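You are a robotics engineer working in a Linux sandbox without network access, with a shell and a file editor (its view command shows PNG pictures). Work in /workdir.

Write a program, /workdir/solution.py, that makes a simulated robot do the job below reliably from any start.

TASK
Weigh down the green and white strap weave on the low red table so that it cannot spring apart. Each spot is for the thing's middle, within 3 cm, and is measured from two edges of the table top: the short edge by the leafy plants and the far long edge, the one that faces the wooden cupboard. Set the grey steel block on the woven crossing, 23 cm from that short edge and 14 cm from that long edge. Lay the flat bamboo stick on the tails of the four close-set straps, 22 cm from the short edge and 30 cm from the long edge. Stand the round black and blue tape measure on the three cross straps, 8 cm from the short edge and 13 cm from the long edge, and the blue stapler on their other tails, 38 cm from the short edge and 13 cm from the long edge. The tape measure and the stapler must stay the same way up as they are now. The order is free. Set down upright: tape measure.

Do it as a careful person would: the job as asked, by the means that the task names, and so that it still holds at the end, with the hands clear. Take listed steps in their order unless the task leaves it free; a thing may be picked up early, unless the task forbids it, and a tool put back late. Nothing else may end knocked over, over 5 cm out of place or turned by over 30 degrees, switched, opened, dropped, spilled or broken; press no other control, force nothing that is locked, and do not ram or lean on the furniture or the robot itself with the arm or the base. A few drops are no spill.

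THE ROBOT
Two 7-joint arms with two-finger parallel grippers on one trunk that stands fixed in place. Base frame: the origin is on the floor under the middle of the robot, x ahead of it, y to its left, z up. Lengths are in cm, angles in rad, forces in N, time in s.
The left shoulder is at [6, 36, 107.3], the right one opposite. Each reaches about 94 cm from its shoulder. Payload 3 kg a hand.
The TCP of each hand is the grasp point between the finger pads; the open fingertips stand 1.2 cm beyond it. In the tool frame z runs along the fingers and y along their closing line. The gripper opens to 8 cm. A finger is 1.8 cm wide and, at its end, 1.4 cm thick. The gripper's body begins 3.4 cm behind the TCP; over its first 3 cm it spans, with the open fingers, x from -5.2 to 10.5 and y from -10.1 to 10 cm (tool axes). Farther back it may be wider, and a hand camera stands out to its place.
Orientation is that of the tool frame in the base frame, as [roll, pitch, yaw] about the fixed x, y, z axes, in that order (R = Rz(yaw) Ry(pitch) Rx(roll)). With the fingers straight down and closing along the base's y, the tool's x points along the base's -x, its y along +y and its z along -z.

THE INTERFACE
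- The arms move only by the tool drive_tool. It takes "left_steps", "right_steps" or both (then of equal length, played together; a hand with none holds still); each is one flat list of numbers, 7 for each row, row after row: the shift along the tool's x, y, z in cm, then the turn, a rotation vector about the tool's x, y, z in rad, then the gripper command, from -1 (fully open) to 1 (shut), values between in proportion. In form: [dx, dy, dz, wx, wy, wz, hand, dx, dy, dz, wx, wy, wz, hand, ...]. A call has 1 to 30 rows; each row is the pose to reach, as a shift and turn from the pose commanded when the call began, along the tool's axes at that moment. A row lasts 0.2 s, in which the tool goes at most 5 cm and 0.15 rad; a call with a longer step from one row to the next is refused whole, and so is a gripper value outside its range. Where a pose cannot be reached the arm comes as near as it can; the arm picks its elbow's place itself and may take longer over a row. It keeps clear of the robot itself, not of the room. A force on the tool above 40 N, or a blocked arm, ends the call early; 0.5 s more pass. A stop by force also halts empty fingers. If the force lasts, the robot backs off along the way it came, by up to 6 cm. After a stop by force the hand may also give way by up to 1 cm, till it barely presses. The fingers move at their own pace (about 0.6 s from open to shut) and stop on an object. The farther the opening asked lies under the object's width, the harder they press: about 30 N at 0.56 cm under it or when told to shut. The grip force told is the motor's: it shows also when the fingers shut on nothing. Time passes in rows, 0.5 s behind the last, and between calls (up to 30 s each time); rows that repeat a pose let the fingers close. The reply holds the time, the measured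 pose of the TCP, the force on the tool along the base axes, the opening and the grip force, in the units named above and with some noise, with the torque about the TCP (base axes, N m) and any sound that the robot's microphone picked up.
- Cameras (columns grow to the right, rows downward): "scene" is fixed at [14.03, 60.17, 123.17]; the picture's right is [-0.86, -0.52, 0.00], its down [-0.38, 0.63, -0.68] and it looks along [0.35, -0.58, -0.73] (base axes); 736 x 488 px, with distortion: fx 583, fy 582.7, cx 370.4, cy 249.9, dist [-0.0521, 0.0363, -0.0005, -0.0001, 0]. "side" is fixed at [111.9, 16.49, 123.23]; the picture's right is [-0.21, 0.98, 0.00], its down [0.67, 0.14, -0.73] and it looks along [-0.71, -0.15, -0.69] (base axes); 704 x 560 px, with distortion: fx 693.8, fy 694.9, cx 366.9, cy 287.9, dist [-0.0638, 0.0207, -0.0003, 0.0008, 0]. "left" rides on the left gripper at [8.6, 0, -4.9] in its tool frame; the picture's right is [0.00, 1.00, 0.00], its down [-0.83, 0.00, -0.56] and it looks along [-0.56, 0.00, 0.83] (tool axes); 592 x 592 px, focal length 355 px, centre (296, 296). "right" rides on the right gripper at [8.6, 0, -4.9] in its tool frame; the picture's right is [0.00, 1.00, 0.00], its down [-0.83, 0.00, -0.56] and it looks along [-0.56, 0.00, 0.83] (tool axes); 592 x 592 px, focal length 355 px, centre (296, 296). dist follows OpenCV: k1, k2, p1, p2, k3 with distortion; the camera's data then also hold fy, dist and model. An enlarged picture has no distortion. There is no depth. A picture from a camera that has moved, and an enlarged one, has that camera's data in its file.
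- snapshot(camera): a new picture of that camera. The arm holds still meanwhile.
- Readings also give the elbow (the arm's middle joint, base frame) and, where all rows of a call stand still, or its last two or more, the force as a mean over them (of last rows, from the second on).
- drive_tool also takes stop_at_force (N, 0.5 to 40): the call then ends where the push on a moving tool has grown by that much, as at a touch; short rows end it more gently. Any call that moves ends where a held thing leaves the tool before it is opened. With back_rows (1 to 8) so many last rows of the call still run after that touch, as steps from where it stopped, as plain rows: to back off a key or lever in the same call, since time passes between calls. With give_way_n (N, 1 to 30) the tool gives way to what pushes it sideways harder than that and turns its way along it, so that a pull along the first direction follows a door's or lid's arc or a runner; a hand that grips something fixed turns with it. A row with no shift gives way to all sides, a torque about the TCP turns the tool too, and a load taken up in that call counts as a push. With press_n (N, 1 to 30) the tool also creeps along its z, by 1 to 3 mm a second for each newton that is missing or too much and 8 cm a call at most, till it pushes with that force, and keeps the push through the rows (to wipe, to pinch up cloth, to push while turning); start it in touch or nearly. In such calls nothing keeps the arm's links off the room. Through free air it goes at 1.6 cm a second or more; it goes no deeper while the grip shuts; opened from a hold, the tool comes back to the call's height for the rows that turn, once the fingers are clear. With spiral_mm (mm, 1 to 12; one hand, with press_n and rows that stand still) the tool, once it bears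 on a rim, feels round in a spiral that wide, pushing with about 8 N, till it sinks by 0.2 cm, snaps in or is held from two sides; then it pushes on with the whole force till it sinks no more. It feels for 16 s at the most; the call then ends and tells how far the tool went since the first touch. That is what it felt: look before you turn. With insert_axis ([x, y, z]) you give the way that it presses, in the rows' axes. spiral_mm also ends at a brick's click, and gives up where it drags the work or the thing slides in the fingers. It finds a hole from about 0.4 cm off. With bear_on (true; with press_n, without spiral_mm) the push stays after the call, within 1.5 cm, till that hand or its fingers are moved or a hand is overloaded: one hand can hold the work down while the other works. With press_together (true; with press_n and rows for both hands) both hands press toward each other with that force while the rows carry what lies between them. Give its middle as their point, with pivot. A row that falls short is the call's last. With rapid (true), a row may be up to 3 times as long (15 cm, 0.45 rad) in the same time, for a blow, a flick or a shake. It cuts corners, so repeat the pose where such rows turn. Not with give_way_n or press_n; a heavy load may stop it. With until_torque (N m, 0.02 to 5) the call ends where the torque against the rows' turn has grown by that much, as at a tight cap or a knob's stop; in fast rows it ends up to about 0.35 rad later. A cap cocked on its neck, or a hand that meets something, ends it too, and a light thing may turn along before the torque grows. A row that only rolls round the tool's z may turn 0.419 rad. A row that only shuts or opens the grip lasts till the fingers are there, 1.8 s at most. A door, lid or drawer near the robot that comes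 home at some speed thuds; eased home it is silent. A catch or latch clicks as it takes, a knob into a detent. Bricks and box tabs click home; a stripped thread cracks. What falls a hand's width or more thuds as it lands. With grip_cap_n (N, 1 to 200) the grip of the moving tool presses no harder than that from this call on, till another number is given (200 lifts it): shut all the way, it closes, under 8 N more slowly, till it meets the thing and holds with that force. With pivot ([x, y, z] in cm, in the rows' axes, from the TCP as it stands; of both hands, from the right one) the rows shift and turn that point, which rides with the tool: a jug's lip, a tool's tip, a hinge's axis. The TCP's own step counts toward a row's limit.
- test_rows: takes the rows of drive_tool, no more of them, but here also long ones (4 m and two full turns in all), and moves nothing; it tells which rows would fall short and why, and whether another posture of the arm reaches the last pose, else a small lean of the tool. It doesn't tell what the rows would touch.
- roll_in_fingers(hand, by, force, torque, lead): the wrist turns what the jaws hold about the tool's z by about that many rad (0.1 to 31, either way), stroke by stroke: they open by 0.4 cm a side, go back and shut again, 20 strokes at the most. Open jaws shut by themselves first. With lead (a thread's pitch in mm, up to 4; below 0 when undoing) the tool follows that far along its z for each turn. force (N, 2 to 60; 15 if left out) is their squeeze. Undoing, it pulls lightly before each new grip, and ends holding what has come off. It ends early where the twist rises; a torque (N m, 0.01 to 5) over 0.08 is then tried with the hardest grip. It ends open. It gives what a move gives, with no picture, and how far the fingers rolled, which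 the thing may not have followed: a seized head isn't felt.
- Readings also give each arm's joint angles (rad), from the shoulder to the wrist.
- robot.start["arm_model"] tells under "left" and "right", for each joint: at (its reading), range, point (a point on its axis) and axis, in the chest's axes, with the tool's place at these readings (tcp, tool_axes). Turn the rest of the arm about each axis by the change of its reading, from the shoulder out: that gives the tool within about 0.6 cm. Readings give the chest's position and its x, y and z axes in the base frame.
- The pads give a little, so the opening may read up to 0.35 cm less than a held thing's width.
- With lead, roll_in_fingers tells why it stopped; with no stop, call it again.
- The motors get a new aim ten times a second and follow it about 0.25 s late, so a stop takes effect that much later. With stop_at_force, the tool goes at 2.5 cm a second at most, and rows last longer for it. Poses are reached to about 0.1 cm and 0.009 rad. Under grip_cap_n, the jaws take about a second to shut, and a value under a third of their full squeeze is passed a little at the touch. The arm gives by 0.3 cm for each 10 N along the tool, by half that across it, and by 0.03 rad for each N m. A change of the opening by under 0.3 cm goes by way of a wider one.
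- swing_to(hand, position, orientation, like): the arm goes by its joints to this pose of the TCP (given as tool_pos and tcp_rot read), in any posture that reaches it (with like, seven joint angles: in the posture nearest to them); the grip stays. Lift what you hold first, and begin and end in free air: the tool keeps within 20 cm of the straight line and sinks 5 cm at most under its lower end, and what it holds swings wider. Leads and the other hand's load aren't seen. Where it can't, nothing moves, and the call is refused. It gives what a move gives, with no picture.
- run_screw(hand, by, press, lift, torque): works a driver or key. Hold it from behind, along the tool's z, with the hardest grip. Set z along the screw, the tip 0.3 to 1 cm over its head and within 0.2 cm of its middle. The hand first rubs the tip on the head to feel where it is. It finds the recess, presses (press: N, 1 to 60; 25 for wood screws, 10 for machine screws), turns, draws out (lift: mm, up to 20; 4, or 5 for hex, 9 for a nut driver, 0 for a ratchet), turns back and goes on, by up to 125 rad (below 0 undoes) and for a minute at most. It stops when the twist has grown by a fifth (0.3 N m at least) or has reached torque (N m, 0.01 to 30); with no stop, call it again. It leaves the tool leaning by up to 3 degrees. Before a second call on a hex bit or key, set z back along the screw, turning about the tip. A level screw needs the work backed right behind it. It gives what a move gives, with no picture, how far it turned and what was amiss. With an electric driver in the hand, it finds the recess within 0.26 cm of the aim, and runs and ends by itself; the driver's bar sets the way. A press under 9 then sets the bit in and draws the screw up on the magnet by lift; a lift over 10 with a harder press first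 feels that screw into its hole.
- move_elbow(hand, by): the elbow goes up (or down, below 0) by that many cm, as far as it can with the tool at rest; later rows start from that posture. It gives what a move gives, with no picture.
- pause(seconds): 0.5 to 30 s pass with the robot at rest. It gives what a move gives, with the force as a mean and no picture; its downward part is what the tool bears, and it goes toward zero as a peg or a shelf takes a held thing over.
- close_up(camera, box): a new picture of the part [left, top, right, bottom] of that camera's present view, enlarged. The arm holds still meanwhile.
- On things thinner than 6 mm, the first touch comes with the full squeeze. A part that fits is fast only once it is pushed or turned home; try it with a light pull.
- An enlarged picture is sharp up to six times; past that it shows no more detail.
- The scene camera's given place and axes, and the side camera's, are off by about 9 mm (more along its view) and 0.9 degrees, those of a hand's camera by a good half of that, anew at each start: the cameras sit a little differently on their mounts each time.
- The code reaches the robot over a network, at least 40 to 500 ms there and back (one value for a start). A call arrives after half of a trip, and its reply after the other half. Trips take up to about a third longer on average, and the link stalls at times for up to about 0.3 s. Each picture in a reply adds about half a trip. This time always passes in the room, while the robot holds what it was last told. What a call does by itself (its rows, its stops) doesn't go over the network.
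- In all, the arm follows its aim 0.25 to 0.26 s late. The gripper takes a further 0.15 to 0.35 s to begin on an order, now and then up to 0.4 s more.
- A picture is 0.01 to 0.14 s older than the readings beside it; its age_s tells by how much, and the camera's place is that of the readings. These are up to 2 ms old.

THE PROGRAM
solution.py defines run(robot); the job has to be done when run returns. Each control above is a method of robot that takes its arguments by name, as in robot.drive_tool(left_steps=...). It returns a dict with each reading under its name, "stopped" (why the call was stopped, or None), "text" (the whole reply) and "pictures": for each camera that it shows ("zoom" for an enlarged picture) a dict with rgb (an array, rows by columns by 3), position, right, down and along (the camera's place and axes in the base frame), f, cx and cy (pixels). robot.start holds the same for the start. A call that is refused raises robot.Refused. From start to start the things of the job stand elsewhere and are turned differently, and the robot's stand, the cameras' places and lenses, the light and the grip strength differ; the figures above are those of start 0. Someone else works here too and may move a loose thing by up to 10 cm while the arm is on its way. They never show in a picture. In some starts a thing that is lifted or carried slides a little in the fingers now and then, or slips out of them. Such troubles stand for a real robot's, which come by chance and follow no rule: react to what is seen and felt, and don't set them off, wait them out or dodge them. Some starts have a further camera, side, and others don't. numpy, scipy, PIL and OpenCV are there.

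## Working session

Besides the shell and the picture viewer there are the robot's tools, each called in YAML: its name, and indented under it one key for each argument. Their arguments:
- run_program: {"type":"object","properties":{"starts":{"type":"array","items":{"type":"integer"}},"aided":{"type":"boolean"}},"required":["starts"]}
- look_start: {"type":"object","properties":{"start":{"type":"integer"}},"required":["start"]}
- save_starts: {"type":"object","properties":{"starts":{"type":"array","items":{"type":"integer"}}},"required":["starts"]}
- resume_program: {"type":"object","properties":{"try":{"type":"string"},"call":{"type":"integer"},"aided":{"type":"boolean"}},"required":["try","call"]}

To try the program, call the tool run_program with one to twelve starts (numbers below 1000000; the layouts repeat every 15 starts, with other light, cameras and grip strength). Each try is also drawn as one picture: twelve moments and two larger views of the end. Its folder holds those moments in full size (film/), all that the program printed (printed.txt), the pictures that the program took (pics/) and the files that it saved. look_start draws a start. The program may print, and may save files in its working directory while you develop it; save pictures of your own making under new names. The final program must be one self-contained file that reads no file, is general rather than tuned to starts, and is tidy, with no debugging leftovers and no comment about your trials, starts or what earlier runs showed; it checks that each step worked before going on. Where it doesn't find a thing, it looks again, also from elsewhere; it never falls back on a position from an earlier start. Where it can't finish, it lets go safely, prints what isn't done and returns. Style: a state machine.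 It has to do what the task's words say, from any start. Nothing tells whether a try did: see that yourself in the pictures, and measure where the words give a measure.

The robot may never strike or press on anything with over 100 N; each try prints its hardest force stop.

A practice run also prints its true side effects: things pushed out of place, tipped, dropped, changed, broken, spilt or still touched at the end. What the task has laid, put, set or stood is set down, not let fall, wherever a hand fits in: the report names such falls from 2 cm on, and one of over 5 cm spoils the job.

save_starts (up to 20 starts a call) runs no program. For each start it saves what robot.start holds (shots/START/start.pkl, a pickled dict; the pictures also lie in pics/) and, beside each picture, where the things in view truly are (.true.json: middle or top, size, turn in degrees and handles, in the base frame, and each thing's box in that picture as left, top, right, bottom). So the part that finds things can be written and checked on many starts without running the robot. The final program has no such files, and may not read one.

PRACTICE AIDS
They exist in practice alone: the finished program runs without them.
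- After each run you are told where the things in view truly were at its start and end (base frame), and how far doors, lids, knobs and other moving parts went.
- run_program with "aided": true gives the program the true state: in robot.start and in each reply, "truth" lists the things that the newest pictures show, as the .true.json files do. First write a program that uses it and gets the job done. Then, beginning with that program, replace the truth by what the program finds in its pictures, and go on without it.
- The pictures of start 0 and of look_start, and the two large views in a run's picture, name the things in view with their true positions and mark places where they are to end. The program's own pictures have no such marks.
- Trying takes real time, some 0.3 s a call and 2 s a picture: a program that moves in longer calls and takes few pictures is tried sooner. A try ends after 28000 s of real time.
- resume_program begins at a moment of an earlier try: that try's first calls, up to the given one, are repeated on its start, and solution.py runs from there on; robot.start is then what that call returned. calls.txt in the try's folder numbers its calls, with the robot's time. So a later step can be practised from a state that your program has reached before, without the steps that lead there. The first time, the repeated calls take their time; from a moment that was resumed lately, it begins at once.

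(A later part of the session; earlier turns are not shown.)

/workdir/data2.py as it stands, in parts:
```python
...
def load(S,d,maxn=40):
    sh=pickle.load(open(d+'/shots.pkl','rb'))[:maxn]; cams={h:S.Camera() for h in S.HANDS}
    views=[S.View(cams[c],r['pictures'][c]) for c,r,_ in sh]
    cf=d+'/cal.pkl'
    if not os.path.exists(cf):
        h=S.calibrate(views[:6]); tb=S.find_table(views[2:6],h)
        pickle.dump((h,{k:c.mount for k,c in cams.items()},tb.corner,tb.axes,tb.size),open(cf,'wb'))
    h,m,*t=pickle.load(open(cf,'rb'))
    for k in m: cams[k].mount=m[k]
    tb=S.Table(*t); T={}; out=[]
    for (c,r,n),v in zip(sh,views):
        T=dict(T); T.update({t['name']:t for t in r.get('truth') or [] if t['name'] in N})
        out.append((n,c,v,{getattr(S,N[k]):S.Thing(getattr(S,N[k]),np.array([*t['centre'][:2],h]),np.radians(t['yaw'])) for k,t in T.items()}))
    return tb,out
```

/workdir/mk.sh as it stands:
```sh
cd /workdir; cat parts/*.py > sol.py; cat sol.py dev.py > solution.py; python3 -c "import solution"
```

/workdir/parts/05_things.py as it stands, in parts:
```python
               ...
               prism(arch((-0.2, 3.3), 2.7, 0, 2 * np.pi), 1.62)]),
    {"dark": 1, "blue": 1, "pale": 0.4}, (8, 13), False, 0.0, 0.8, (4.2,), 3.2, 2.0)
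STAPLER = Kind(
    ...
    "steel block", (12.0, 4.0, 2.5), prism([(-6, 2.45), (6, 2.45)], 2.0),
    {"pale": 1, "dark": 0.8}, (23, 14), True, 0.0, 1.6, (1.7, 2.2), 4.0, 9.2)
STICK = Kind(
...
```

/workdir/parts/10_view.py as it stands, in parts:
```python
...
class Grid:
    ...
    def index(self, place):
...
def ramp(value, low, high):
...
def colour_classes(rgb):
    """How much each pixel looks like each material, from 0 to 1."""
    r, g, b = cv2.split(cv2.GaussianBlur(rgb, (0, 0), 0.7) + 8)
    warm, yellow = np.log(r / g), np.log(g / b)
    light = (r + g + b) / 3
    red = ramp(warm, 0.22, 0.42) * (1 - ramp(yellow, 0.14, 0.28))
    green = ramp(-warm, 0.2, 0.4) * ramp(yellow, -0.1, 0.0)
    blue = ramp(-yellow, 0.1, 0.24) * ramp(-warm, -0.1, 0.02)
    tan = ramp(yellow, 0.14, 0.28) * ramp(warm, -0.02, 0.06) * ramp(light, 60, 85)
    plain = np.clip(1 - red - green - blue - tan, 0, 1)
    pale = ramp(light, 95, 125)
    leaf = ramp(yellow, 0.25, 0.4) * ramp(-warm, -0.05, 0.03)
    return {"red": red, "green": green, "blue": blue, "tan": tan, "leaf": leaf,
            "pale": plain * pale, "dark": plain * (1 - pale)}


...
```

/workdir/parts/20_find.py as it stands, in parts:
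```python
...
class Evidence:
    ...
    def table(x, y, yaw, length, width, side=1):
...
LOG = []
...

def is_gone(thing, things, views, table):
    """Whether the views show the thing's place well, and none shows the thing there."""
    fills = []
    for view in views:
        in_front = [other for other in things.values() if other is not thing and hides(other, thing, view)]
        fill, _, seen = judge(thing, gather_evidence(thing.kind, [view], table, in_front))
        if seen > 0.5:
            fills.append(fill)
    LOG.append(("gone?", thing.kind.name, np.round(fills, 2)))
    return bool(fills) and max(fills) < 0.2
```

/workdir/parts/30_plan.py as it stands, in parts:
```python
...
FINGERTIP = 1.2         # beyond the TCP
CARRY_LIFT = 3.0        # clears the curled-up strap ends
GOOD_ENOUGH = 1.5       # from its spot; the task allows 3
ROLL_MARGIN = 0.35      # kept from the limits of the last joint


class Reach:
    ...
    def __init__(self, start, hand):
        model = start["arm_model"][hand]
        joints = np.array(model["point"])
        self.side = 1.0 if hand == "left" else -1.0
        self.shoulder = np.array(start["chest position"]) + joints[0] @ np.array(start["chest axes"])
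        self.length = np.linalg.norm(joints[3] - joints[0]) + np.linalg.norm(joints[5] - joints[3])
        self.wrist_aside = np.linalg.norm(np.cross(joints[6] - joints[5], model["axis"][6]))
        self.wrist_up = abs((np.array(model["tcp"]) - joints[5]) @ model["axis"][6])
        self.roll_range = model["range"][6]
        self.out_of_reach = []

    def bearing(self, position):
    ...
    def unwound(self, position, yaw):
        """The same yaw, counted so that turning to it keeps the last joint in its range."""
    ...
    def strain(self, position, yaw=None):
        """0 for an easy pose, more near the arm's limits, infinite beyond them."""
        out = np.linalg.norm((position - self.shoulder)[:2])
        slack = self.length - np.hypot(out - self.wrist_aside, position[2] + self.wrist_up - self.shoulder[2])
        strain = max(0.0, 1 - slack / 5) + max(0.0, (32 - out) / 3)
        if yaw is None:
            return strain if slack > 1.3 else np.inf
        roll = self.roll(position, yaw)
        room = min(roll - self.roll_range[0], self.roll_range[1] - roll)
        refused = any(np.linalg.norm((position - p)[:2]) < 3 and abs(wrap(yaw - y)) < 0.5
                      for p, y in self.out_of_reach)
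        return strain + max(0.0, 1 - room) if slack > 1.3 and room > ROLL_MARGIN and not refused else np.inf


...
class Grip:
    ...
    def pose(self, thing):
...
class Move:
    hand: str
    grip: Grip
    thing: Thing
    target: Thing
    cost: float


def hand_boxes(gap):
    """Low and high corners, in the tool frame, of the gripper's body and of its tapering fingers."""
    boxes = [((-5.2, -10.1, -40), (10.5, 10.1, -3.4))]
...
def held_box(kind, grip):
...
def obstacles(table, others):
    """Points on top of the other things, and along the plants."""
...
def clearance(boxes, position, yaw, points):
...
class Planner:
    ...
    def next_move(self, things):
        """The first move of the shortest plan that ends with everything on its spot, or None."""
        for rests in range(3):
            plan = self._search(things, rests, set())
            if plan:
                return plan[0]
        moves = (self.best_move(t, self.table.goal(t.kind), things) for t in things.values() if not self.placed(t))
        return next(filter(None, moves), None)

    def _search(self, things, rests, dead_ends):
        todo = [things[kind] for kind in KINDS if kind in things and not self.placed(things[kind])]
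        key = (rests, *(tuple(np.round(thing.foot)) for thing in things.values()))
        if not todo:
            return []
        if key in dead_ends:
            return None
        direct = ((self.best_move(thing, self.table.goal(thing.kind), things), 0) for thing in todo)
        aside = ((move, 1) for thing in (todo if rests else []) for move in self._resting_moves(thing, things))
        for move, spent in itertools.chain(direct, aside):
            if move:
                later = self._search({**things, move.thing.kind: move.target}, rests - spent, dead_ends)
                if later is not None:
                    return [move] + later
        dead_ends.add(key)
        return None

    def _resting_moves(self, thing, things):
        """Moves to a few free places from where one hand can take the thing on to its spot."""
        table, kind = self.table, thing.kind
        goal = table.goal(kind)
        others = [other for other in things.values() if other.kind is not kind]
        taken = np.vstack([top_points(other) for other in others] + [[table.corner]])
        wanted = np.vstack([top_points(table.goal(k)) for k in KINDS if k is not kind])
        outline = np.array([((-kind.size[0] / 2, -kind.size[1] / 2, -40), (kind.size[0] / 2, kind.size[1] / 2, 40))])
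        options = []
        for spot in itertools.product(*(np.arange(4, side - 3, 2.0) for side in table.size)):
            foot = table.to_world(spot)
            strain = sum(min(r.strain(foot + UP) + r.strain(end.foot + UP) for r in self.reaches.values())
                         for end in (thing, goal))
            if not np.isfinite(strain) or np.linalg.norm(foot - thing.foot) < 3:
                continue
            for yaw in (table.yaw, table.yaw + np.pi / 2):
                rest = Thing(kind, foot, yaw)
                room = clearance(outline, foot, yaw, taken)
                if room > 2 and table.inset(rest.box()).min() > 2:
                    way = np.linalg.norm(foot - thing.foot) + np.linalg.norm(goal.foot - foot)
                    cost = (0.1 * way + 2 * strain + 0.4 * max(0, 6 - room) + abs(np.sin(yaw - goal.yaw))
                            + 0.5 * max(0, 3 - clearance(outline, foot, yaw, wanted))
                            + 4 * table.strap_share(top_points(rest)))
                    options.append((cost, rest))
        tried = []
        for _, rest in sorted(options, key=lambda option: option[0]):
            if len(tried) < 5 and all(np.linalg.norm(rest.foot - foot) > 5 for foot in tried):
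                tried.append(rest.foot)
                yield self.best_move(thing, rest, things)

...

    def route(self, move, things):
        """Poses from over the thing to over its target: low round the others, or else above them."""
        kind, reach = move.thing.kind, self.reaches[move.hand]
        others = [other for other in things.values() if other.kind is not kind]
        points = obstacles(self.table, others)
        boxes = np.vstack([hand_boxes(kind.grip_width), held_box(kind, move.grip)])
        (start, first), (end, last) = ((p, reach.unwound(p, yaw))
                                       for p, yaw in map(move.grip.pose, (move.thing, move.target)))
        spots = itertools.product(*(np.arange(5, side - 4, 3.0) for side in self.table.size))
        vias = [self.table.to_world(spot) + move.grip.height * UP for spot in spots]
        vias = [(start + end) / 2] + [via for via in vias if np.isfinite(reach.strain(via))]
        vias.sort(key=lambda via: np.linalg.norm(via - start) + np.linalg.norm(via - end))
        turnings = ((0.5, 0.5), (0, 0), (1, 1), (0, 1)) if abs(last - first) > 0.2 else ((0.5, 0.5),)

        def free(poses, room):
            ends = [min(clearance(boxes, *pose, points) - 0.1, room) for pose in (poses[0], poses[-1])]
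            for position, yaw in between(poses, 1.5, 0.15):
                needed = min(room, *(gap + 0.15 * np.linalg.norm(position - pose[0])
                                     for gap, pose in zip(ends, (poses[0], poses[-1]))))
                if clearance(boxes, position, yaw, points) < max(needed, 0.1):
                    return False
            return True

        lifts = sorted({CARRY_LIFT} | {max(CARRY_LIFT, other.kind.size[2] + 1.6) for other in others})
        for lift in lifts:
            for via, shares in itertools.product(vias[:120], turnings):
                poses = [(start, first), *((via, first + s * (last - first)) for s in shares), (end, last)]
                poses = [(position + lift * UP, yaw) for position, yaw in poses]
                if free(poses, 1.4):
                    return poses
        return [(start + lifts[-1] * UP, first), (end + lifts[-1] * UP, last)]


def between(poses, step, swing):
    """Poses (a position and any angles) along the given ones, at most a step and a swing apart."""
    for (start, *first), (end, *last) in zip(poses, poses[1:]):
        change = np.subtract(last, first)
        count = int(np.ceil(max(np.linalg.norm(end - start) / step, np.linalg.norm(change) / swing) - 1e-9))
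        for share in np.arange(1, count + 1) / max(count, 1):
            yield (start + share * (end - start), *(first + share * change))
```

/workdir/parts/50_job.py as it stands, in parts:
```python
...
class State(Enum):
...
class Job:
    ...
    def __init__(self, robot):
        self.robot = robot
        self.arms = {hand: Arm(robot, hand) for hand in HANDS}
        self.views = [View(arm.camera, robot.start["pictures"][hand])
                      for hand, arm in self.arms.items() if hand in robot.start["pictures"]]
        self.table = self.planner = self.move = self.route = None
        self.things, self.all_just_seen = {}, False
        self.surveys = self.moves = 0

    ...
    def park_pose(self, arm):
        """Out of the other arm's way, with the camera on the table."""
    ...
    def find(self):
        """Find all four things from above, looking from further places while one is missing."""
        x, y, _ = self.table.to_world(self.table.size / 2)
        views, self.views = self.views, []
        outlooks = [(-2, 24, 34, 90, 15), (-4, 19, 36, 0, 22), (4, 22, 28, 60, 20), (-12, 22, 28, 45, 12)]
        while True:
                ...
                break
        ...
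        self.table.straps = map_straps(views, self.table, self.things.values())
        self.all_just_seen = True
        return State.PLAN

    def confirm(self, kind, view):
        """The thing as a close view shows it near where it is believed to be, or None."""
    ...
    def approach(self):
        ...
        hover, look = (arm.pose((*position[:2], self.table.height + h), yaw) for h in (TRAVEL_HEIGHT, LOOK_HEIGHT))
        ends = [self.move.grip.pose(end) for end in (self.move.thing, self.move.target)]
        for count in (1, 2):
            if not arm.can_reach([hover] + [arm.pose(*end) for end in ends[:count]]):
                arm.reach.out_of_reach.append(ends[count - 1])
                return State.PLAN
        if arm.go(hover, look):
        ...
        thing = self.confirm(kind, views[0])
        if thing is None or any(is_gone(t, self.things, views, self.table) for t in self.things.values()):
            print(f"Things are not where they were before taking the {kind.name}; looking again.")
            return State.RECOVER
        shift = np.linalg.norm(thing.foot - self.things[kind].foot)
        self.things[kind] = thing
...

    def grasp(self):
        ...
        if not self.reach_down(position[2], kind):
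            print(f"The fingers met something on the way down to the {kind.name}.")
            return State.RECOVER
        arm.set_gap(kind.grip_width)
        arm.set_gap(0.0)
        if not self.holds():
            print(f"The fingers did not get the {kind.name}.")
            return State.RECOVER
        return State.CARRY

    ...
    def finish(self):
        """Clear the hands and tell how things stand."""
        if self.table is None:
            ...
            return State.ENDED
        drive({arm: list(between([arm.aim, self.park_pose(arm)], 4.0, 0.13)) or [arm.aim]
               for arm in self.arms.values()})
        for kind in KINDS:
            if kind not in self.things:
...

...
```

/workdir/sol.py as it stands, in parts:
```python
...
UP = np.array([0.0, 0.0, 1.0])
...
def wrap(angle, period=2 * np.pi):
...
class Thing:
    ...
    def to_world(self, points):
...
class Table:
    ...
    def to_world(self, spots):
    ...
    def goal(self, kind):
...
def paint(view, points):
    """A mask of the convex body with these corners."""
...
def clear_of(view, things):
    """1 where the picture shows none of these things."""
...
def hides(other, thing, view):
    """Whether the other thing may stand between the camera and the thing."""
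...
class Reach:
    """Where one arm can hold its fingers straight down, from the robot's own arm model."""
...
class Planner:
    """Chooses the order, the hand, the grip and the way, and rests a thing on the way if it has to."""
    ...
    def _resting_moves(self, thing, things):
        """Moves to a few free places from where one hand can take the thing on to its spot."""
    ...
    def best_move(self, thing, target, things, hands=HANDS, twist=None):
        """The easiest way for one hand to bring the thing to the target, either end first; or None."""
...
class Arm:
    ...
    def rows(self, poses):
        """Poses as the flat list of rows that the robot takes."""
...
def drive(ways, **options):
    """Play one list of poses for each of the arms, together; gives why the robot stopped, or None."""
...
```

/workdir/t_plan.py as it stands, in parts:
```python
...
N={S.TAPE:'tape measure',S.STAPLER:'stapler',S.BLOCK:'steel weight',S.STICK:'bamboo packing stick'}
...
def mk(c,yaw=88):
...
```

```bash
cd /workdir && cat > t_cls.py <<'E'
import sys,glob,numpy as np,sol as S,data2,cv2
from dataclasses import replace
kind=getattr(S,sys.argv[1]); rows=[]
for d in [x for a in sys.argv[2:] for x in sorted(glob.glob(a))]:
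    tb,sh=data2.load(S,d,26)
    for n,c,v,T in sh:
        if kind not in T: continue
        t=T[kind]; m=S.paint(v,t.to_world(kind.figure))
        m=cv2.erode(m,np.ones((3,3))); full=m.sum()
        m=m*v.open_sight*S.clear_of(v,[o for o in T.values() if o is not t and S.hides(o,t,v)])
        if m.sum()<max(150,.6*full): continue
        sh_={k:float((x*m).sum()/m.sum()) for k,x in v.colours.items()}
        light=np.percentile(v.rgb.mean(2)[m>0],[10,50,90])
        rows.append((sum(sh_[k]*w for k,w in kind.colours.items()),d[-8:]+':'+str(n),int(m.sum()),sh_,light))
rows.sort(key=lambda r:r[0])
print(len(rows))
for r in rows[:14]: print(f'{r[0]:.2f}',r[1],r[2],' '.join(f'{k}={x:.2f}' for k,x in r[3].items() if x>.03),r[4].round())
E
python3 t_cls.py TAPE 'runs/005*' 'runs/006*' 'runs/007*'
```

```text
172
0.40 7_start4:93 1097 pale=1.00 [188. 222. 245.]
0.40 7_start5:53 1135 pale=1.00 [168. 196. 217.]
0.40 7_start5:64 1117 pale=1.00 [174. 204. 233.]
0.40 7_start5:78 1115 pale=1.00 [162. 194. 221.]
0.40 7_start4:104 1092 pale=1.00 [184. 229. 248.]
0.58 7_start6:None 340 red=0.42 dark=0.58 [14. 17. 25.]
0.74 7_start1:91 2275 red=0.06 blue=0.13 pale=0.32 dark=0.49 [ 43.  91. 126.]
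0.76 7_start2:75 1116 blue=0.04 pale=0.40 dark=0.56 [ 61.  94. 204.]
0.76 7_start1:20 2642 blue=0.10 pale=0.36 dark=0.52 [ 43.  94. 129.]
0.76 7_start1:69 1075 red=0.05 blue=0.33 pale=0.31 dark=0.31 [ 53. 116. 186.]
0.76 7_start1:17 1599 red=0.05 pale=0.32 dark=0.61 [ 38.  76. 126.]
0.77 7_start1:49 2263 red=0.06 blue=0.12 pale=0.29 dark=0.53 [ 41.  90. 122.]
0.77 _start30:{'stopped': None, 'text': 'time_s: 0.0\nleft_tool_pos: [60.47, 29.2, 72.68]\nleft_tcp_rot: [3.142, 0.0, -3.141]\nleft_force: [-0.4, 0.7, 0.1]\nleft_wrist_torque: [0.03, -0.01, -0.02]\nleft_finger_gap: 8.01\nleft_grasp_force: 0.0\nleft_joint angles: [0.161, 0.665, -0.03, 2.15, 0.056, 0.328, 0.084]\nleft_elbow: [31.7, 32.18, 127.37]\nright_tool_pos: [53.67, -22.77, 72.68]\nright_tcp_rot: [3.142, 0.0, 3.142]\nright_force: [-1.2, -0.5, 0.3]\nright_wrist_torque: [0.01, 0.0, -0.01]\nright_finger_gap: 8.03\nright_grasp_force: 0.1\nright_joint angles: [0.305, 0.585, -0.024, 2.339, 0.065, 0.218, 0.223]\nright_elbow: [29.14, -29.06, 128.85]\nchest position: [-0.0, -0.0, 107.3]\nchest axes: [[1.0, 0.0004, 0.0], [-0.0004, 1.0, 0.0], [0.0, 0.0, 1.0]]', 'time_s': 0.0, 'left_tool_pos': [60.47, 29.2, 72.68], 'left_tcp_rot': [3.142, 0.0, -3.141], 'left_force': [-0.4, 0.7, 0.1], 'left_wrist_torque': [0.03, -0.01, -0.02], 'left_finger_gap': 8.01, 'left_grasp_force': 0.0, 'left_joint angles': [0.161, 0.665, -0.03, 2.15, 0.056, 0.328, 0.084], 'left_elbow': [31.7, 32.18, 127.37], 'right_tool_pos': [53.67, -22.77, 72.68], 'right_tcp_rot': [3.142, 0.0, 3.142], 'right_force': [-1.2, -0.5, 0.3], 'right_wrist_torque': [0.01, 0.0, -0.01], 'right_finger_gap': 8.03, 'right_grasp_force': 0.1, 'right_joint angles': [0.305, 0.585, -0.024, 2.339, 0.065, 0.218, 0.223], 'right_elbow': [29.14, -29.06, 128.85], 'chest position': [-0.0, -0.0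, 107.3], 'chest axes': [[1.0, 0.0004, 0.0], [-0.0004, 1.0, 0.0], [0.0, 0.0, 1.0]], 'truth': [{'name': 'steel weight', 'centre': [59.6, 31.8, 53.2], 'size': [12.0, 4.0, 2.5], 'yaw': 90.0, 'tilt': 0, 'foot_top_z': [52.0, 54.5]}, {'name': 'red table top', 'top': [55.0, 5.0, 52.0], 'size': [56.0, 38.0], 'yaw': 88.0}, {'name': 'bamboo packing stick', 'centre': [34.3, -17.5, 52.4], 'size': [18.0, 2.2, 0.7], 'yaw': 90.0, 'tilt': 0, 'foot_top_z': [52.0, 52.8]}, {'name': 'tape measure', 'centre': [48.5, 11.3, 55.4], 'size': [7.2, 3.2, 6.7], 'yaw': 90.0, 'tilt': 1, 'foot_top_z': [52.0, 58.8]}, {'name': 'stapler', 'centre': [37.7, 28.0, 53.6], 'size': [15.0, 3.8, 3.2], 'yaw': 90.0, 'tilt': 0, 'foot_top_z': [52.0, 55.2]}, {'name': 'far cross strap on the red table', 'centre': [61.8, -8.8, 52.2], 'corners': [[59.2, 18.0, 52.2], [60.7, -35.5, 52.7], [62.2, -35.7, 52.7], [60.7, 18.2, 52.2]], 'top_z': 52.7}, {'name': 'second long strap on the red table', 'centre': [58.7, -5.8, 52.1], 'corners': [[34.1, -9.1, 52.0], [34.4, -10.6, 52.0], [83.4, -4.1, 52.3], [83.3, -2.6, 52.2]], 'top_z': 52.3}, {'name': 'first long strap on the red table', 'centre': [62.6, -6.9, 52.1], 'corners': [[39.5, -8.8, 52.0], [39.7, -10.3, 52.0], [85.7, -5.3, 51.5], [85.6, -3.8, 51.5]], 'top_z': 52.4}, {'name': 'spare strap on the red table', 'centre': [49.5, 14.7, 52.1], 'corners': [[24.4, 8.3, 52.4], [24.7, 6.9, 52.4], [74.0, 23.2, 52.3], [73.4, 24.6, 52.3]], 'top_z': 52.4}, {'name': 'stapler arm', 'centre': [37.7, 28.2, 56.1], 'handles': [[37.7, 24.0, 57.6]], 'moves': 'turns', 'axis': [1.0, 0.0, 0.0], 'pivot': [37.7, 33.9, 54.4], 'now': -0.0, 'shut_open': [0.0, 9.0]}, {'name': 'middle cross strap on the red table', 'centre': [64.8, -5.7, 52.1], 'corners': [[63.3, 13.9, 52.3], [64.4, -25.3, 52.1], [65.9, -25.3,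 52.1], [64.8, 14.0, 52.3]], 'top_z': 52.3}, {'name': 'third long strap on the red table', 'centre': [64.2, -3.3, 52.6], 'corners': [[42.2, -4.1, 52.6], [42.4, -5.6, 52.6], [86.2, -3.8, 52.8], [86.2, -2.3, 52.8]], 'top_z': 52.8}, {'name': 'fourth long strap on the red table', 'centre': [61.1, -1.5, 52.1], 'corners': [[37.4, -1.9, 52.1], [37.5, -3.4, 52.1], [84.8, -1.3, 51.9], [84.8, 0.2, 51.9]], 'top_z': 52.3}, {'name': 'near cross strap on the red table', 'centre': [68.0, -2.9, 52.3], 'corners': [[64.2, 23.2, 54.1], [69.1, -29.4, 52.9], [70.6, -29.5, 52.9], [65.7, 23.5, 54.1]], 'top_z': 54.1}, {'name': 'low table', 'centre': [55.0, 5.0, 26.0], 'size': [63.0, 44.0, 52.0], 'yaw': 88.0, 'tilt': 0, 'foot_top_z': [0.0, 52.0]}], 'pictures': {'scene': {'position': array([122.99,  11.91, 108.48]), 'right': array([-0.1093,  0.994 ,  0.    ]), 'down': array([ 0.5477,  0.0603, -0.8345]), 'along': array([-0.8295, -0.0912, -0.551 ]), 'f': 628.0, 'cx': 370.4, 'cy': 249.9, 'fy': 627.7, 'dist': array([-0.0521,  0.0363, -0.0005, -0.0001,  0.    ]), 'model': 'radial', 'age_s': 0.033, 'rgb': array([[[133, 117,  97],
        [134, 117,  98],
        [133, 117,  99],
        ...,
        [161, 152, 135],
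        [161, 153, 135],
        [161, 152, 135]],

       [[133, 117,  98],
        [131, 116,  97],
        [131, 117,  98],
        ...,
        [161, 153, 136],
        [160, 152, 135],
        [162, 153, 137]],

       [[131, 116,  98],
        [131, 116,  97],
        [131, 116,  97],
        ...,
        [161, 153, 136],
        [160, 152, 135],
        [159, 150, 134]],

       ...,

       [[106, 111,  43],
        [106, 111,  41],
        [108, 113,  41],
        ...,
        [ 38,  36,  25],
        [ 36,  34,  24],
        [ 35,  33,  23]],

       [[106, 111,  40],
        [106, 110,  37],
        [115, 119,  43],
        ...,
        [ 19,  17,  10],
        [ 17,  15,   8],
        [ 17,  15,   8]],

       [[109, 114,  41],
        [106, 110,  35],
        [121, 123,  45],
        ...,
        [ 17,  14,  10],
        [ 16,  14,   9],
        [ 17,  15,  10]]], shape=(488, 736, 3), dtype=uint8)}, 'right': {'position': array([ 45.03, -22.76,  77.58]), 'right': array([-3.e-04,  1.e+00,  4.e-04]), 'down': array([ 0.8265, -0.    ,  0.563 ]), 'along': array([ 5.630e-01,  5.000e-04, -8.265e-01]), 'f': 355.2, 'cx': 296.0, 'cy': 296.0, 'age_s': 0.023, 'rgb': array([[[ 39,  28,  19],
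        [ 42,  30,  22],
        [ 43,  32,  24],
        ...,
        [129,  37,  49],
        [131,  38,  51],
        [130,  37,  51]],

       [[ 39,  29,  19],
        [ 42,  31,  23],
        [ 42,  31,  23],
        ...,
        [133,  41,  54],
        [134,  41,  55],
        [134,  42,  56]],

       [[ 38,  27,  18],
        [ 40,  29,  20],
        [ 43,  32,  24],
        ...,
        [135,  44,  56],
        [136,  44,  57],
        [138,  46,  59]],

       ...,

       [[161, 155, 152],
        [163, 156, 153],
        [162, 156, 152],
        ...,
        [104,  98,  86],
        [103,  97,  86],
        [104,  98,  88]],

       [[160, 154, 151],
        [161, 155, 152],
        [162, 155, 152],
        ...,
        [104,  97,  86],
        [104,  97,  86],
        [104,  98,  87]],

       [[161, 156, 152],
        [162, 156, 153],
        [162, 156, 153],
        ...,
        [104,  97,  85],
        [104,  96,  85],
        [105,  97,  86]]], shape=(592, 592, 3), dtype=uint8)}, 'left': {'position': array([51.91, 29.23, 77.58]), 'right': array([-1.e-04,  1.e+00,  3.e-04]), 'down': array([ 8.265e-01, -1.000e-04,  5.629e-01]), 'along': array([ 5.629e-01,  3.000e-04, -8.265e-01]), 'f': 355.2, 'cx': 296.0, 'cy': 296.0, 'age_s': 0.033, 'rgb': array([[[ 49,  41,  40],
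        [ 48,  40,  41],
        [ 47,  40,  40],
        ...,
        [ 22,  18,  12],
        [ 29,  24,  19],
        [ 37,  32,  26]],

       [[ 48,  41,  40],
        [ 47,  40,  40],
        [ 47,  40,  40],
        ...,
        [ 24,  20,  14],
        [ 32,  27,  22],
        [ 42,  36,  31]],

       [[ 47,  40,  40],
        [ 48,  41,  41],
        [ 47,  40,  41],
        ...,
        [ 27,  23,  18],
        [ 33,  28,  24],
        [ 41,  36,  30]],

       ...,

       [[180, 177, 178],
        [181, 178, 179],
        [181, 178, 179],
        ...,
        [130, 124, 121],
        [130, 123, 120],
        [130, 123, 120]],

       [[180, 177, 177],
        [182, 180, 180],
        [180, 178, 178],
        ...,
        [130, 124, 121],
        [130, 124, 121],
        [130, 124, 120]],

       [[180, 176, 176],
        [180, 177, 178],
        [179, 177, 178],
        ...,
        [130, 124, 122],
        [130, 124, 121],
        [131, 123, 121]]], shape=(592, 592, 3), dtype=uint8)}, 'side': {'position': array([116.42,  86.12, 125.63]), 'right': array([-0.7788,  0.6273,  0.    ]), 'down': array([ 0.3322,  0.4124, -0.8483]), 'along': array([-0.5321, -0.6606, -0.5295]), 'f': 728.7, 'cx': 366.9, 'cy': 287.9, 'fy': 729.8, 'dist': array([-0.0638,  0.0207, -0.0003,  0.0008,  0.    ]), 'model': 'radial', 'age_s': 0.025, 'rgb': array([[[183, 164, 148],
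        [182, 164, 147],
        [182, 164, 146],
        ...,
        [169, 161, 162],
        [172, 163, 164],
        [174, 165, 166]],

       [[182, 163, 146],
        [183, 164, 147],
        [181, 162, 144],
        ...,
        [171, 162, 163],
        [171, 162, 163],
        [174, 164, 165]],

       [[181, 162, 145],
        [181, 162, 145],
        [180, 162, 144],
        ...,
        [170, 161, 161],
        [172, 162, 163],
        [173, 162, 164]],

       ...,

       [[225, 214, 227],
        [226, 215, 228],
        [225, 213, 225],
        ...,
        [160, 173, 142],
        [158, 171, 144],
        [156, 169, 146]],

       [[212, 201, 214],
        [214, 201, 215],
        [211, 198, 211],
        ...,
        [156, 166, 155],
        [153, 163, 154],
        [152, 161, 157]],

       [[192, 180, 193],
        [192, 179, 192],
        [183, 171, 184],
        ...,
        [149, 159, 162],
        [147, 155, 159],
        [147, 152, 161]]], shape=(560, 704, 3), dtype=uint8)}}, 'arm_model': {'left': {'at': [0.16022, 0.66445, -0.02932, 2.15042, 0.05637, 0.32742, 0.08412], 'range': [[-2.86234, 2.86234], [-1.72788, 1.72788], [-2.86234, 2.86234], [0.10472, 3.03687], [-2.86234, 2.86234], [-0.57596, 3.12414], [-3.64774, 2.07694]], 'point': [[6.0, 36.0, 0.0], [6.0, 36.0, 0.0], [25.24, 32.89, 24.88], [31.68, 32.09, 19.79], [51.72, 29.94, -13.92], [51.72, 29.94, -13.92], [60.49, 29.21, -24.62]], 'axis': [[0.0, 0.0, -1.0], [0.1596, 0.9872, 0.0], [-0.6087, 0.0984, -0.7872], [0.1367, 0.9905, 0.0181], [-0.3205, 0.0269, 0.9469], [0.0836, 0.9965, 0.0], [0.0, 0.0, 1.0]], 'slides': [False, False, False, False, False, False, False], 'tcp': [60.49, 29.21, -34.62], 'tool_axes': [[-1.0, -0.0003, 0.0], [-0.0003, 1.0, 0.0], [0.0, 0.0, -1.0]]}, 'right': {'at': [0.30613, 0.58503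, -0.02513, 2.33892, 0.06388, 0.21799, 0.22253], 'range': [[-2.86234, 2.86234], [-1.72788, 1.72788], [-2.86234, 2.86234], [0.10472, 3.03687], [-2.86234, 2.86234], [-0.57596, 3.12414], [-3.64774, 2.07694]], 'point': [[6.0, -36.0, 0.0], [6.0, -36.0, 0.0], [22.64, -30.74, 26.34], [29.26, -28.86, 21.79], [45.09, -24.74, -13.92], [45.09, -24.74, -13.92], [53.67, -22.79, -24.62]], 'axis': [[0.0, 0.0, 1.0], [-0.3014, 0.9535, 0.0], [0.5266, 0.1665, 0.8337], [-0.2814, 0.9595, -0.0138], [0.2111, 0.0478, -0.9763], [-0.2211, 0.9752, 0.0], [0.0001, 0.0, -1.0]], 'slides': [False, False, False, False, False, False, False], 'tcp': [53.67, -22.79, -34.62], 'tool_axes': [[-1.0, -0.0004, -0.0001], [-0.0004, 1.0, 0.0], [0.0001, 0.0, -1.0]]}}} 463 red=0.16 tan=0.06 dark=0.77 [39. 42. 66.]
0.78 7_start1:11 17632 pale=0.32 dark=0.62 [ 48.  87. 124.]
```

```bash
cd /workdir && python3 - <<'E'
import re
def sub(f,a,b):
    s=open(f).read(); assert s.count(a)==1,(f,a,s.count(a)); open(f,'w').write(s.replace(a,b))
sub('parts/10_view.py','pale = ramp(light, 95, 125)','pale = ramp(light, 125, 165)')
sub('parts/05_things.py','{"pale": 1, "dark": 0.8}','{"pale": 1, "dark": 0.95}')
sub('parts/05_things.py','{"dark": 1, "blue": 1, "pale": 0.4}','{"dark": 1, "blue": 1, "pale": 0.3}')
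s=open('parts/20_find.py').read()
i=s.index('def is_gone')
s=s[:i]+'''def has_moved(thing, views):
    """Whether the table top shows where the thing should be."""
    for view in views:
        figure = paint(view, thing.to_world(thing.kind.figure))
        seen = figure * view.open_sight
        bare = (seen * (view.colours["red"] + view.colours["green"])).sum() / max(seen.sum(), 200)
        LOG.append(("bare", thing.kind.name, round(float(bare), 2)))
        if bare > 0.4:
            return True
    return False
'''
open('parts/20_find.py','w').write(s)
s=open('data2.py').read().replace("out.append((n,c,v,","out.append((n if isinstance(n,int) else 0 if n is not None else None,c,v,")
open('data2.py','w').write(s)
E
sh mk.sh; cat > t_bare.py <<'E'
import sys,glob,numpy as np,sol as S,data2
R={}
for d in [x for a in sys.argv[1:] for x in sorted(glob.glob(a))]:
    tb,sh=data2.load(S,d,26)
    for n,c,v,T in sh[2:]:
        for k,t in T.items():
            best=9
            for fl in (0,np.pi):
                S.has_moved(S.replace(t,yaw=t.yaw+fl),[v]); best=min(best,S.LOG[-1][2])
            R.setdefault(k.name,[]).append((best,d[5:]+':'+str(n)))
for k,r in R.items(): print(k,len(r),sorted(r)[::-1][:6])
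E
python3 t_bare.py 'runs/006*' 'runs/007*'; python3 t_close.py 'runs/006*' 'runs/007*' | grep min
```

```text
steel block 158 [(0.12, '006_start0:86'), (0.06, '007_start4:98'), (0.06, '007_start4:97'), (0.06, '007_start4:109'), (0.06, '007_start2:12'), (0.05, '007_start6:3')]
bamboo stick 158 [(0.06, '007_start5:69'), (0.05, '007_start5:2'), (0.04, '007_start6:50'), (0.04, '007_start6:31'), (0.04, '007_start5:83'), (0.04, '007_start5:31')]
tape measure 158 [(0.46, '007_start1:48'), (0.29, '007_start3:32'), (0.2, '007_start5:12'), (0.18, '007_start6:85'), (0.18, '007_start1:12'), (0.16, '007_start1:29')]
stapler 158 [(0.07, '007_start4:11'), (0.06, '007_start1:69'), (0.04, '007_start4:73'), (0.04, '006_start0:71'), (0.03, '007_start6:50'), (0.03, '007_start4:52')]
tape measure 17 min fill/lead/seen [0.9  1.37 0.99] max err [0.28 0.1  3.3 ] rms [0.12 0.05 1.49]
steel block 17 min fill/lead/seen [0.91 1.15 0.83] max err [0.13 0.13 1.32] rms [0.06 0.07 0.4 ]
stapler 18 min fill/lead/seen [0.94 1.76 0.99] max err [0.21 0.17 1.59] rms [0.08 0.09 0.61]
bamboo stick 10 min fill/lead/seen [0.8  1.78 0.72] max err [0.88 0.06 0.6 ] rms [0.28 0.03 0.38]
```

```bash
cd /workdir && python3 - <<'E'
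def sub(f,a,b):
    s=open(f).read(); assert s.count(a)==1,(f,a,s.count(a)); open(f,'w').write(s.replace(a,b))
sub('parts/20_find.py','bare > 0.4:','bare > 0.45:')
f='parts/30_plan.py'
sub(f,'''CARRY_LIFT = 3.0        # clears the curled-up strap ends
''','''CARRY_LIFT = 3.0        # clears the curled-up strap ends
LOW_LIFT = 4.5          # a thing that slips from here comes to no harm
EASY_COST = 2.2
''')
sub(f,'''    target: Thing
    cost: float
''','''    target: Thing
    cost: float

    def poses(self):
        return self.grip.pose(self.thing), self.grip.pose(self.target)
''')
sub(f,'''        self.out_of_reach = []
''','''        self.failures = []
''')
sub(f,'''        refused = any(np.linalg.norm((position - p)[:2]) < 3 and abs(wrap(yaw - y)) < 0.5
                      for p, y in self.out_of_reach)
        return strain + max(0.0, 1 - room) if slack > 1.3 and room > ROLL_MARGIN and not refused else np.inf
''','''        strain += sum(cost for place, way, radius, cost in self.failures
                      if np.linalg.norm((position - place)[:2]) < radius and abs(wrap(yaw - way)) < 0.5)
        return strain + max(0.0, 1 - room) if slack > 1.3 and room > ROLL_MARGIN else np.inf

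    def shun(self, pose, radius, cost):
        """Remember that a pose did not work."""
        self.failures.append((*pose, radius, cost))
''')
sub(f,'''        """The first move of the shortest plan that ends with everything on its spot, or None."""
        for rests in range(3):
            plan = self._search(things, rests, set())
''','''        """The first move of a short plan, of easy moves if it can be, that puts all on their spots; or None."""
        for rests, easy_only in ((0, True), (1, True), (0, False), (1, False), (2, False)):
            plan = self._search(things, rests, easy_only, set())
''')
sub(f,"def _search(self, things, rests, dead_ends):","def _search(self, things, rests, easy_only, dead_ends):")
sub(f,'''            if move:
                later = self._search({**things, move.thing.kind: move.target}, rests - spent, dead_ends)
''','''            if move and (not easy_only or move.cost < EASY_COST and self._route_at(LOW_LIFT, move, things)):
                later = self._search({**things, move.thing.kind: move.target}, rests - spent, easy_only, dead_ends)
''')
sub(f,"cost = (0.1 * way + 2 * strain +","cost = (0.1 * way + 3 * strain +")
s=open(f).read()
i=s.index('    def route(self'); j=s.index('def between')
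s=s[:i]+'''    def route(self, move, things):
        """Poses from over the thing to over its target: low round the others, or else above them."""
        heights = (other.size[2] for other in things if other is not move.thing.kind)
        lifts = sorted({CARRY_LIFT} | {max(CARRY_LIFT, height + 1.6) for height in heights})
        straight = [(position + lifts[-1] * UP, self.reaches[move.hand].unwound(position, yaw))
                    for position, yaw in move.poses()]
        return next(filter(None, (self._route_at(lift, move, things) for lift in lifts)), straight)

    def _route_at(self, lift, move, things):
        """The shortest free way by one via point with the thing lifted that high, or None."""
        kind, reach = move.thing.kind, self.reaches[move.hand]
        points = obstacles(self.table, [other for other in things.values() if other.kind is not kind])
        points = points[points[:, 2] > self.table.height + lift - CARRY_ROOM]
        boxes = np.vstack([hand_boxes(kind.grip_width), held_box(kind, move.grip)])
        (start, first), (end, last) = ((p + lift * UP, reach.unwound(p, yaw)) for p, yaw in move.poses())
        cramped = [(position, clearance(boxes, position, yaw, points) - 0.1)
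                   for position, yaw in ((start, first), (end, last))]

        def free(position, yaw):
            needed = min(CARRY_ROOM, *(gap + 0.15 * np.linalg.norm(position - p) for p, gap in cramped))
            return clearance(boxes, position, yaw, points) > max(needed, 0.1)

        spots = itertools.product(*(np.arange(5, side - 4, 3.0) for side in self.table.size))
        vias = [self.table.to_world(spot) + (move.grip.height + lift) * UP for spot in spots]
        vias = [(start + end) / 2] + [via for via in vias if np.isfinite(reach.strain(via))]
        vias.sort(key=lambda via: np.linalg.norm(via - start) + np.linalg.norm(via - end))
        turnings = ((0.5, 0.5), (0, 0), (1, 1), (0, 1)) if abs(last - first) > 0.2 else ((0.5, 0.5),)
        for via, shares in itertools.product(vias[:120], turnings):
            middle = [(via, first + share * (last - first)) for share in shares]
            poses = [(start, first), *middle, (end, last)]
            if all(free(*pose) for pose in itertools.chain(middle, between(poses, 1.5, 0.15))):
                return poses
        return None


'''+s[j:]
s=s.replace("EASY_COST = 2.2\n","CARRY_ROOM = 1.4\nEASY_COST = 2.2\n")
open(f,'w').write(s)

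f='parts/50_job.py'
sub(f,'''        self.things, self.all_just_seen = {}, False
''','''        self.things, self.all_just_seen, self.false_alarm = {}, False, False
''')
sub(f,'''        views, self.views = self.views, []
''','''        views, self.views, believed = self.views, [], self.things
''')
sub(f,'''        self.all_just_seen = True
''','''        self.all_just_seen = True
        self.false_alarm = all(kind in believed and np.linalg.norm(thing.foot - believed[kind].foot) < 1
                               for kind, thing in self.things.items())
''')
sub(f,'''        ends = [self.move.grip.pose(end) for end in (self.move.thing, self.move.target)]
''','''        ends = self.move.poses()
''')
sub(f,"arm.reach.out_of_reach.append(ends[count - 1])","arm.reach.shun(ends[count - 1], 3.0, np.inf)")
sub(f,'''        if thing is None or any(is_gone(t, self.things, views, self.table) for t in self.things.values()):
            print(f"Things are not where they were before taking the {kind.name}; looking again.")
            return State.RECOVER
''','''        if not self.false_alarm and (thing is None or any(has_moved(t, views) for t in self.things.values())):
            print(f"Something seems to have moved before taking the {kind.name}; looking again.")
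            return State.RECOVER
        thing, self.false_alarm = thing or self.things[kind], False
''')
sub(f,'''            print(f"The fingers met something on the way down to the {kind.name}.")
''','''            print(f"The fingers met something on the way down to the {kind.name}.")
            arm.reach.shun((position, yaw), 0.7, 2.0)
''')
sub(f,'''            print(f"The fingers did not get the {kind.name}.")
''','''            print(f"The fingers did not get the {kind.name}.")
            arm.reach.shun((position, yaw), 0.7, 2.0)
''')
sub(f,'''        drive({arm: list(between([arm.aim, self.park_pose(arm)], 4.0, 0.13)) or [arm.aim]
               for arm in self.arms.values()})
''','')
sub(f,'"""Clear the hands and tell how things stand."""','"""With the hands high where they last looked from, tell how things stand."""')
E
sh mk.sh; cat t_plan.py; time python3 t_plan.py
```

```text
import sol as S,json,glob,pickle,numpy as np,time
N={S.TAPE:'tape measure',S.STAPLER:'stapler',S.BLOCK:'steel weight',S.STICK:'bamboo packing stick'}
st=pickle.load(open('shots/0/start.pkl','rb'))
def mk(c,yaw=88):
    ax=np.array([S.turn(np.radians(yaw))[:,0],S.turn(np.radians(yaw))[:,1]]); size=np.array([63.,44]); g=S.Grid.around(*S.WORKSPACE,1.)
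    return S.Table(np.array([c[0],c[1],52.])-size/2@ax,ax,size,(g,np.zeros(g.shape)))
def sim(tb,things):
    P=S.Planner(tb,{h:S.Reach(st,h) for h in S.HANDS}); out=[]; t=time.time(); hi=0
    for i in range(10):
        m=P.next_move(things)
        if not m: break
        r=P.route(m,things); lift=r[0][0][2]-52-m.grip.height; hi=max(hi,lift)
        L=sum(np.linalg.norm(a[0]-b[0]) for a,b in zip(r,r[1:]))
        out.append(f"{m.thing.kind.name.split()[-1][:5]}{'' if P.placed(m.target) else '*'}:{m.hand[0]},a{m.grip.along:.1f},c{m.cost:.1f},z{lift:.0f},L{L:.0f}")
        things={**things,m.thing.kind:m.target}
    return all(P.placed(t) for t in things.values()),round(time.time()-t,1),hi,out
if __name__=='__main__':
  for s in range(15):
    T={}
    for f in glob.glob(f'shots/{s}/pics/*.true.json'):
        for t in json.load(open(f))['things']: T[t['name']]=t
    things={k:S.Thing(k,np.array([*T[n]['centre'][:2],52.]),np.radians(90)) for k,n in N.items()}
    r=sim(mk(T['low table']['centre']),things); print(s,*r[:2],*r[3])
0 True 0.3 measu:r,a0.0,c0.6,z3,L33 block:l,a0.0,c0.6,z3,L36 stapl:l,a0.5,c0.7,z3,L31 stick:l,a0.0,c0.1,z3,L18
1 True 6.7 measu:r,a0.0,c1.3,z3,L34 stick:r,a0.0,c0.2,z3,L14 stapl*:l,a0.5,c0.7,z4,L9 block:r,a0.0,c0.1,z3,L26 stapl:l,a0.5,c0.3,z3,L28
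2 True 6.9 stick:r,a0.0,c0.2,z3,L17 stapl*:l,a0.5,c1.4,z3,L26 measu:r,a0.0,c0.6,z3,L36 block:r,a0.0,c0.7,z3,L22 stapl:l,a0.5,c0.4,z3,L20
3 True 0.2 measu:r,a0.0,c0.6,z3,L38 block:l,a0.0,c0.4,z3,L35 stapl:r,a0.5,c0.7,z3,L27 stick:l,a0.0,c0.0,z3,L11
4 True 2.5 measu:r,a0.0,c0.6,z3,L36 stapl:l,a0.5,c0.7,z3,L9 stick:l,a0.0,c0.0,z3,L11 block*:l,a0.0,c0.2,z3,L15 block:r,a0.0,c0.1,z3,L34
5 True 0.6 measu:r,a0.0,c0.6,z3,L32 stapl:l,a1.3,c1.2,z3,L41 block:r,a0.8,c1.7,z3,L36 stick:l,a0.0,c0.0,z3,L13
6 True 16.6 stapl:l,a0.5,c1.4,z4,L16 block:l,a1.6,c5.0,z8,L25 measu*:l,a0.0,c0.7,z3,L5 stick:r,a0.0,c0.2,z3,L16 measu:r,a0.0,c0.3,z3,L35
7 True 11.2 measu:r,a0.0,c0.6,z3,L34 stick:l,a6.0,c0.9,z3,L15 stapl:r,a0.5,c0.7,z3,L19 block*:l,a0.0,c0.2,z3,L7 block:l,a0.0,c0.2,z3,L42
8 True 4.7 stick:r,a0.0,c0.2,z3,L12 stapl*:l,a3.0,c2.2,z4,L31 measu:r,a0.0,c0.6,z3,L36 block:r,a0.0,c0.1,z3,L44 stapl:l,a0.5,c0.3,z3,L8
9 True 2.7 measu:r,a0.0,c0.6,z3,L34 stapl:l,a0.5,c0.6,z3,L26 stick:r,a0.0,c0.4,z3,L18 block*:l,a0.0,c0.2,z3,L21 block:r,a0.0,c0.1,z3,L30
10 True 0.7 block:l,a0.0,c0.2,z3,L35 stapl:l,a0.5,c0.6,z3,L33 measu:r,a0.0,c0.6,z3,L31 stick:l,a0.0,c0.1,z3,L11
11 True 0.8 measu:r,a0.0,c0.6,z3,L29 stapl:l,a0.5,c1.4,z3,L28 block:r,a0.0,c0.1,z3,L44 stick:l,a0.0,c0.1,z3,L13
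12 True 13.1 measu:r,a0.0,c0.6,z3,L41 block:l,a0.8,c3.0,z3,L19 stapl:r,a0.5,c0.7,z3,L30 stick:l,a2.0,c0.4,z3,L19
13 True 0.7 measu:r,a0.0,c0.6,z3,L31 stapl:l,a0.5,c0.7,z3,L30 block:l,a0.0,c0.6,z3,L38 stick:r,a0.0,c0.2,z3,L15
14 True 0.2 measu:r,a0.0,c0.6,z3,L39 block:l,a0.0,c0.8,z3,L18 stapl:r,a0.5,c0.7,z3,L27 stick:l,a0.0,c0.0,z3,L14
real	1m8.833s
user	1m8.889s
sys	0m0.116s
```

```bash
cd /workdir && cat > t_p2.py <<'E'
import sys
from t_plan import *
for s in map(int,sys.argv[1:]):
    T={}
    for f in glob.glob(f'shots/{s}/pics/*.true.json'):
        for t in json.load(open(f))['things']: T[t['name']]=t
    things={k:S.Thing(k,np.array([*T[n]['centre'][:2],52.]),np.radians(90)) for k,n in N.items()}
    tb=mk(T['low table']['centre']); P=S.Planner(tb,{h:S.Reach(st,h) for h in S.HANDS})
    print(s,T['low table']['centre'])
    for k,t in things.items():
        m=P.best_move(t,tb.goal(k),things); m1=P.best_move(t,tb.goal(k),{k:t})
        print('  ',k.name,t.foot[:2],tb.goal(k).foot[:2].round(1),m and (m.hand,round(m.grip.along,1),round(m.cost,1)),'alone',m1 and (m1.hand,round(m1.grip.along,1),round(m1.cost,1)))
E
python3 t_p2.py 6 12 7
```

```text
6 [55.0, 0.0, 26.0]
   tape measure [45.8 -0.3] [ 63.2 -23.8] ('right', np.float64(0.0), np.float64(0.6)) alone ('right', np.float64(0.0), np.float64(0.6))
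   stapler [50.6 14. ] [64.2  6.2] ('left', np.float64(0.5), np.float64(1.4)) alone ('left', np.float64(0.5), np.float64(0.7))
   steel block [57.1 15.8] [62.7 -8.8] None alone ('left', np.float64(1.6), np.float64(5.0))
   bamboo stick [ 56.3 -22.4] [46.7 -9.2] None alone ('right', np.float64(0.0), np.float64(0.2))
12 [50.0, -5.0, 26.0]
   tape measure [46.6 11. ] [ 58.2 -28.8] ('right', np.float64(0.0), np.float64(0.6)) alone ('right', np.float64(0.0), np.float64(0.6))
   stapler [31.5 10.3] [59.2  1.2] None alone ('right', np.float64(0.5), np.float64(0.7))
   steel block [68.4  2.2] [ 57.7 -13.8] ('left', np.float64(0.8), np.float64(3.0)) alone ('left', np.float64(0.8), np.float64(3.0))
   bamboo stick [ 30.2 -28.7] [ 41.7 -14.2] ('left', np.float64(2.0), np.float64(0.4)) alone ('left', np.float64(2.0), np.float64(0.4))
7 [45.0, 0.0, 26.0]
   tape measure [31.6  3.1] [ 53.2 -23.8] ('right', np.float64(0.0), np.float64(0.6)) alone ('right', np.float64(0.0), np.float64(0.6))
   stapler [39.7 15.6] [54.2  6.2] ('right', np.float64(0.5), np.float64(0.7)) alone ('right', np.float64(0.5), np.float64(0.7))
   steel block [48.3 25.8] [52.7 -8.8] None alone ('left', np.float64(0.0), np.float64(0.2))
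   bamboo stick [ 45.5 -21.5] [36.7 -9.2] ('right', np.float64(0.0), np.float64(0.2)) alone ('right', np.float64(0.0), np.float64(0.2))
```

```bash
cd /workdir && cat > t_p3.py <<'E'
import sys
from t_plan import *
for s in map(int,sys.argv[1:]):
    T={}
    for f in glob.glob(f'shots/{s}/pics/*.true.json'):
        for t in json.load(open(f))['things']: T[t['name']]=t
    things={k:S.Thing(k,np.array([*T[n]['centre'][:2],52.]),np.radians(90)) for k,n in N.items()}
    tb=mk(T['low table']['centre']); P=S.Planner(tb,{h:S.Reach(st,h) for h in S.HANDS})
    for done in ([S.TAPE,S.STAPLER],[S.TAPE]):
      th={**things,**{k:tb.goal(k) for k in done}}; print(s,len(done))
      for m in P._resting_moves(th[S.BLOCK],th):
        if not m: print(None); continue
        t2={**th,S.BLOCK:m.target}; m2=P.best_move(m.target,tb.goal(S.BLOCK),t2)
        print(' ',m.hand,m.target.foot[:2].round(),round(np.degrees(m.target.yaw)),round(m.cost,1),bool(P._route_at(4.5,m,th)),m2 and (m2.hand,round(m2.cost,1),bool(P._route_at(4.5,m2,t2))))
E
python3 t_p3.py 6 12
```

```text
6 2
None
None
  left [50. 15.] 88 0.2 True ('left', np.float64(5.0), True)
  left [43.  9.] 88 0.2 True ('right', np.float64(0.1), True)
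  left [44. 15.] 88 0.2 True ('right', np.float64(0.1), True)
6 1
None
None
None
None
None
12 2
12 1
```

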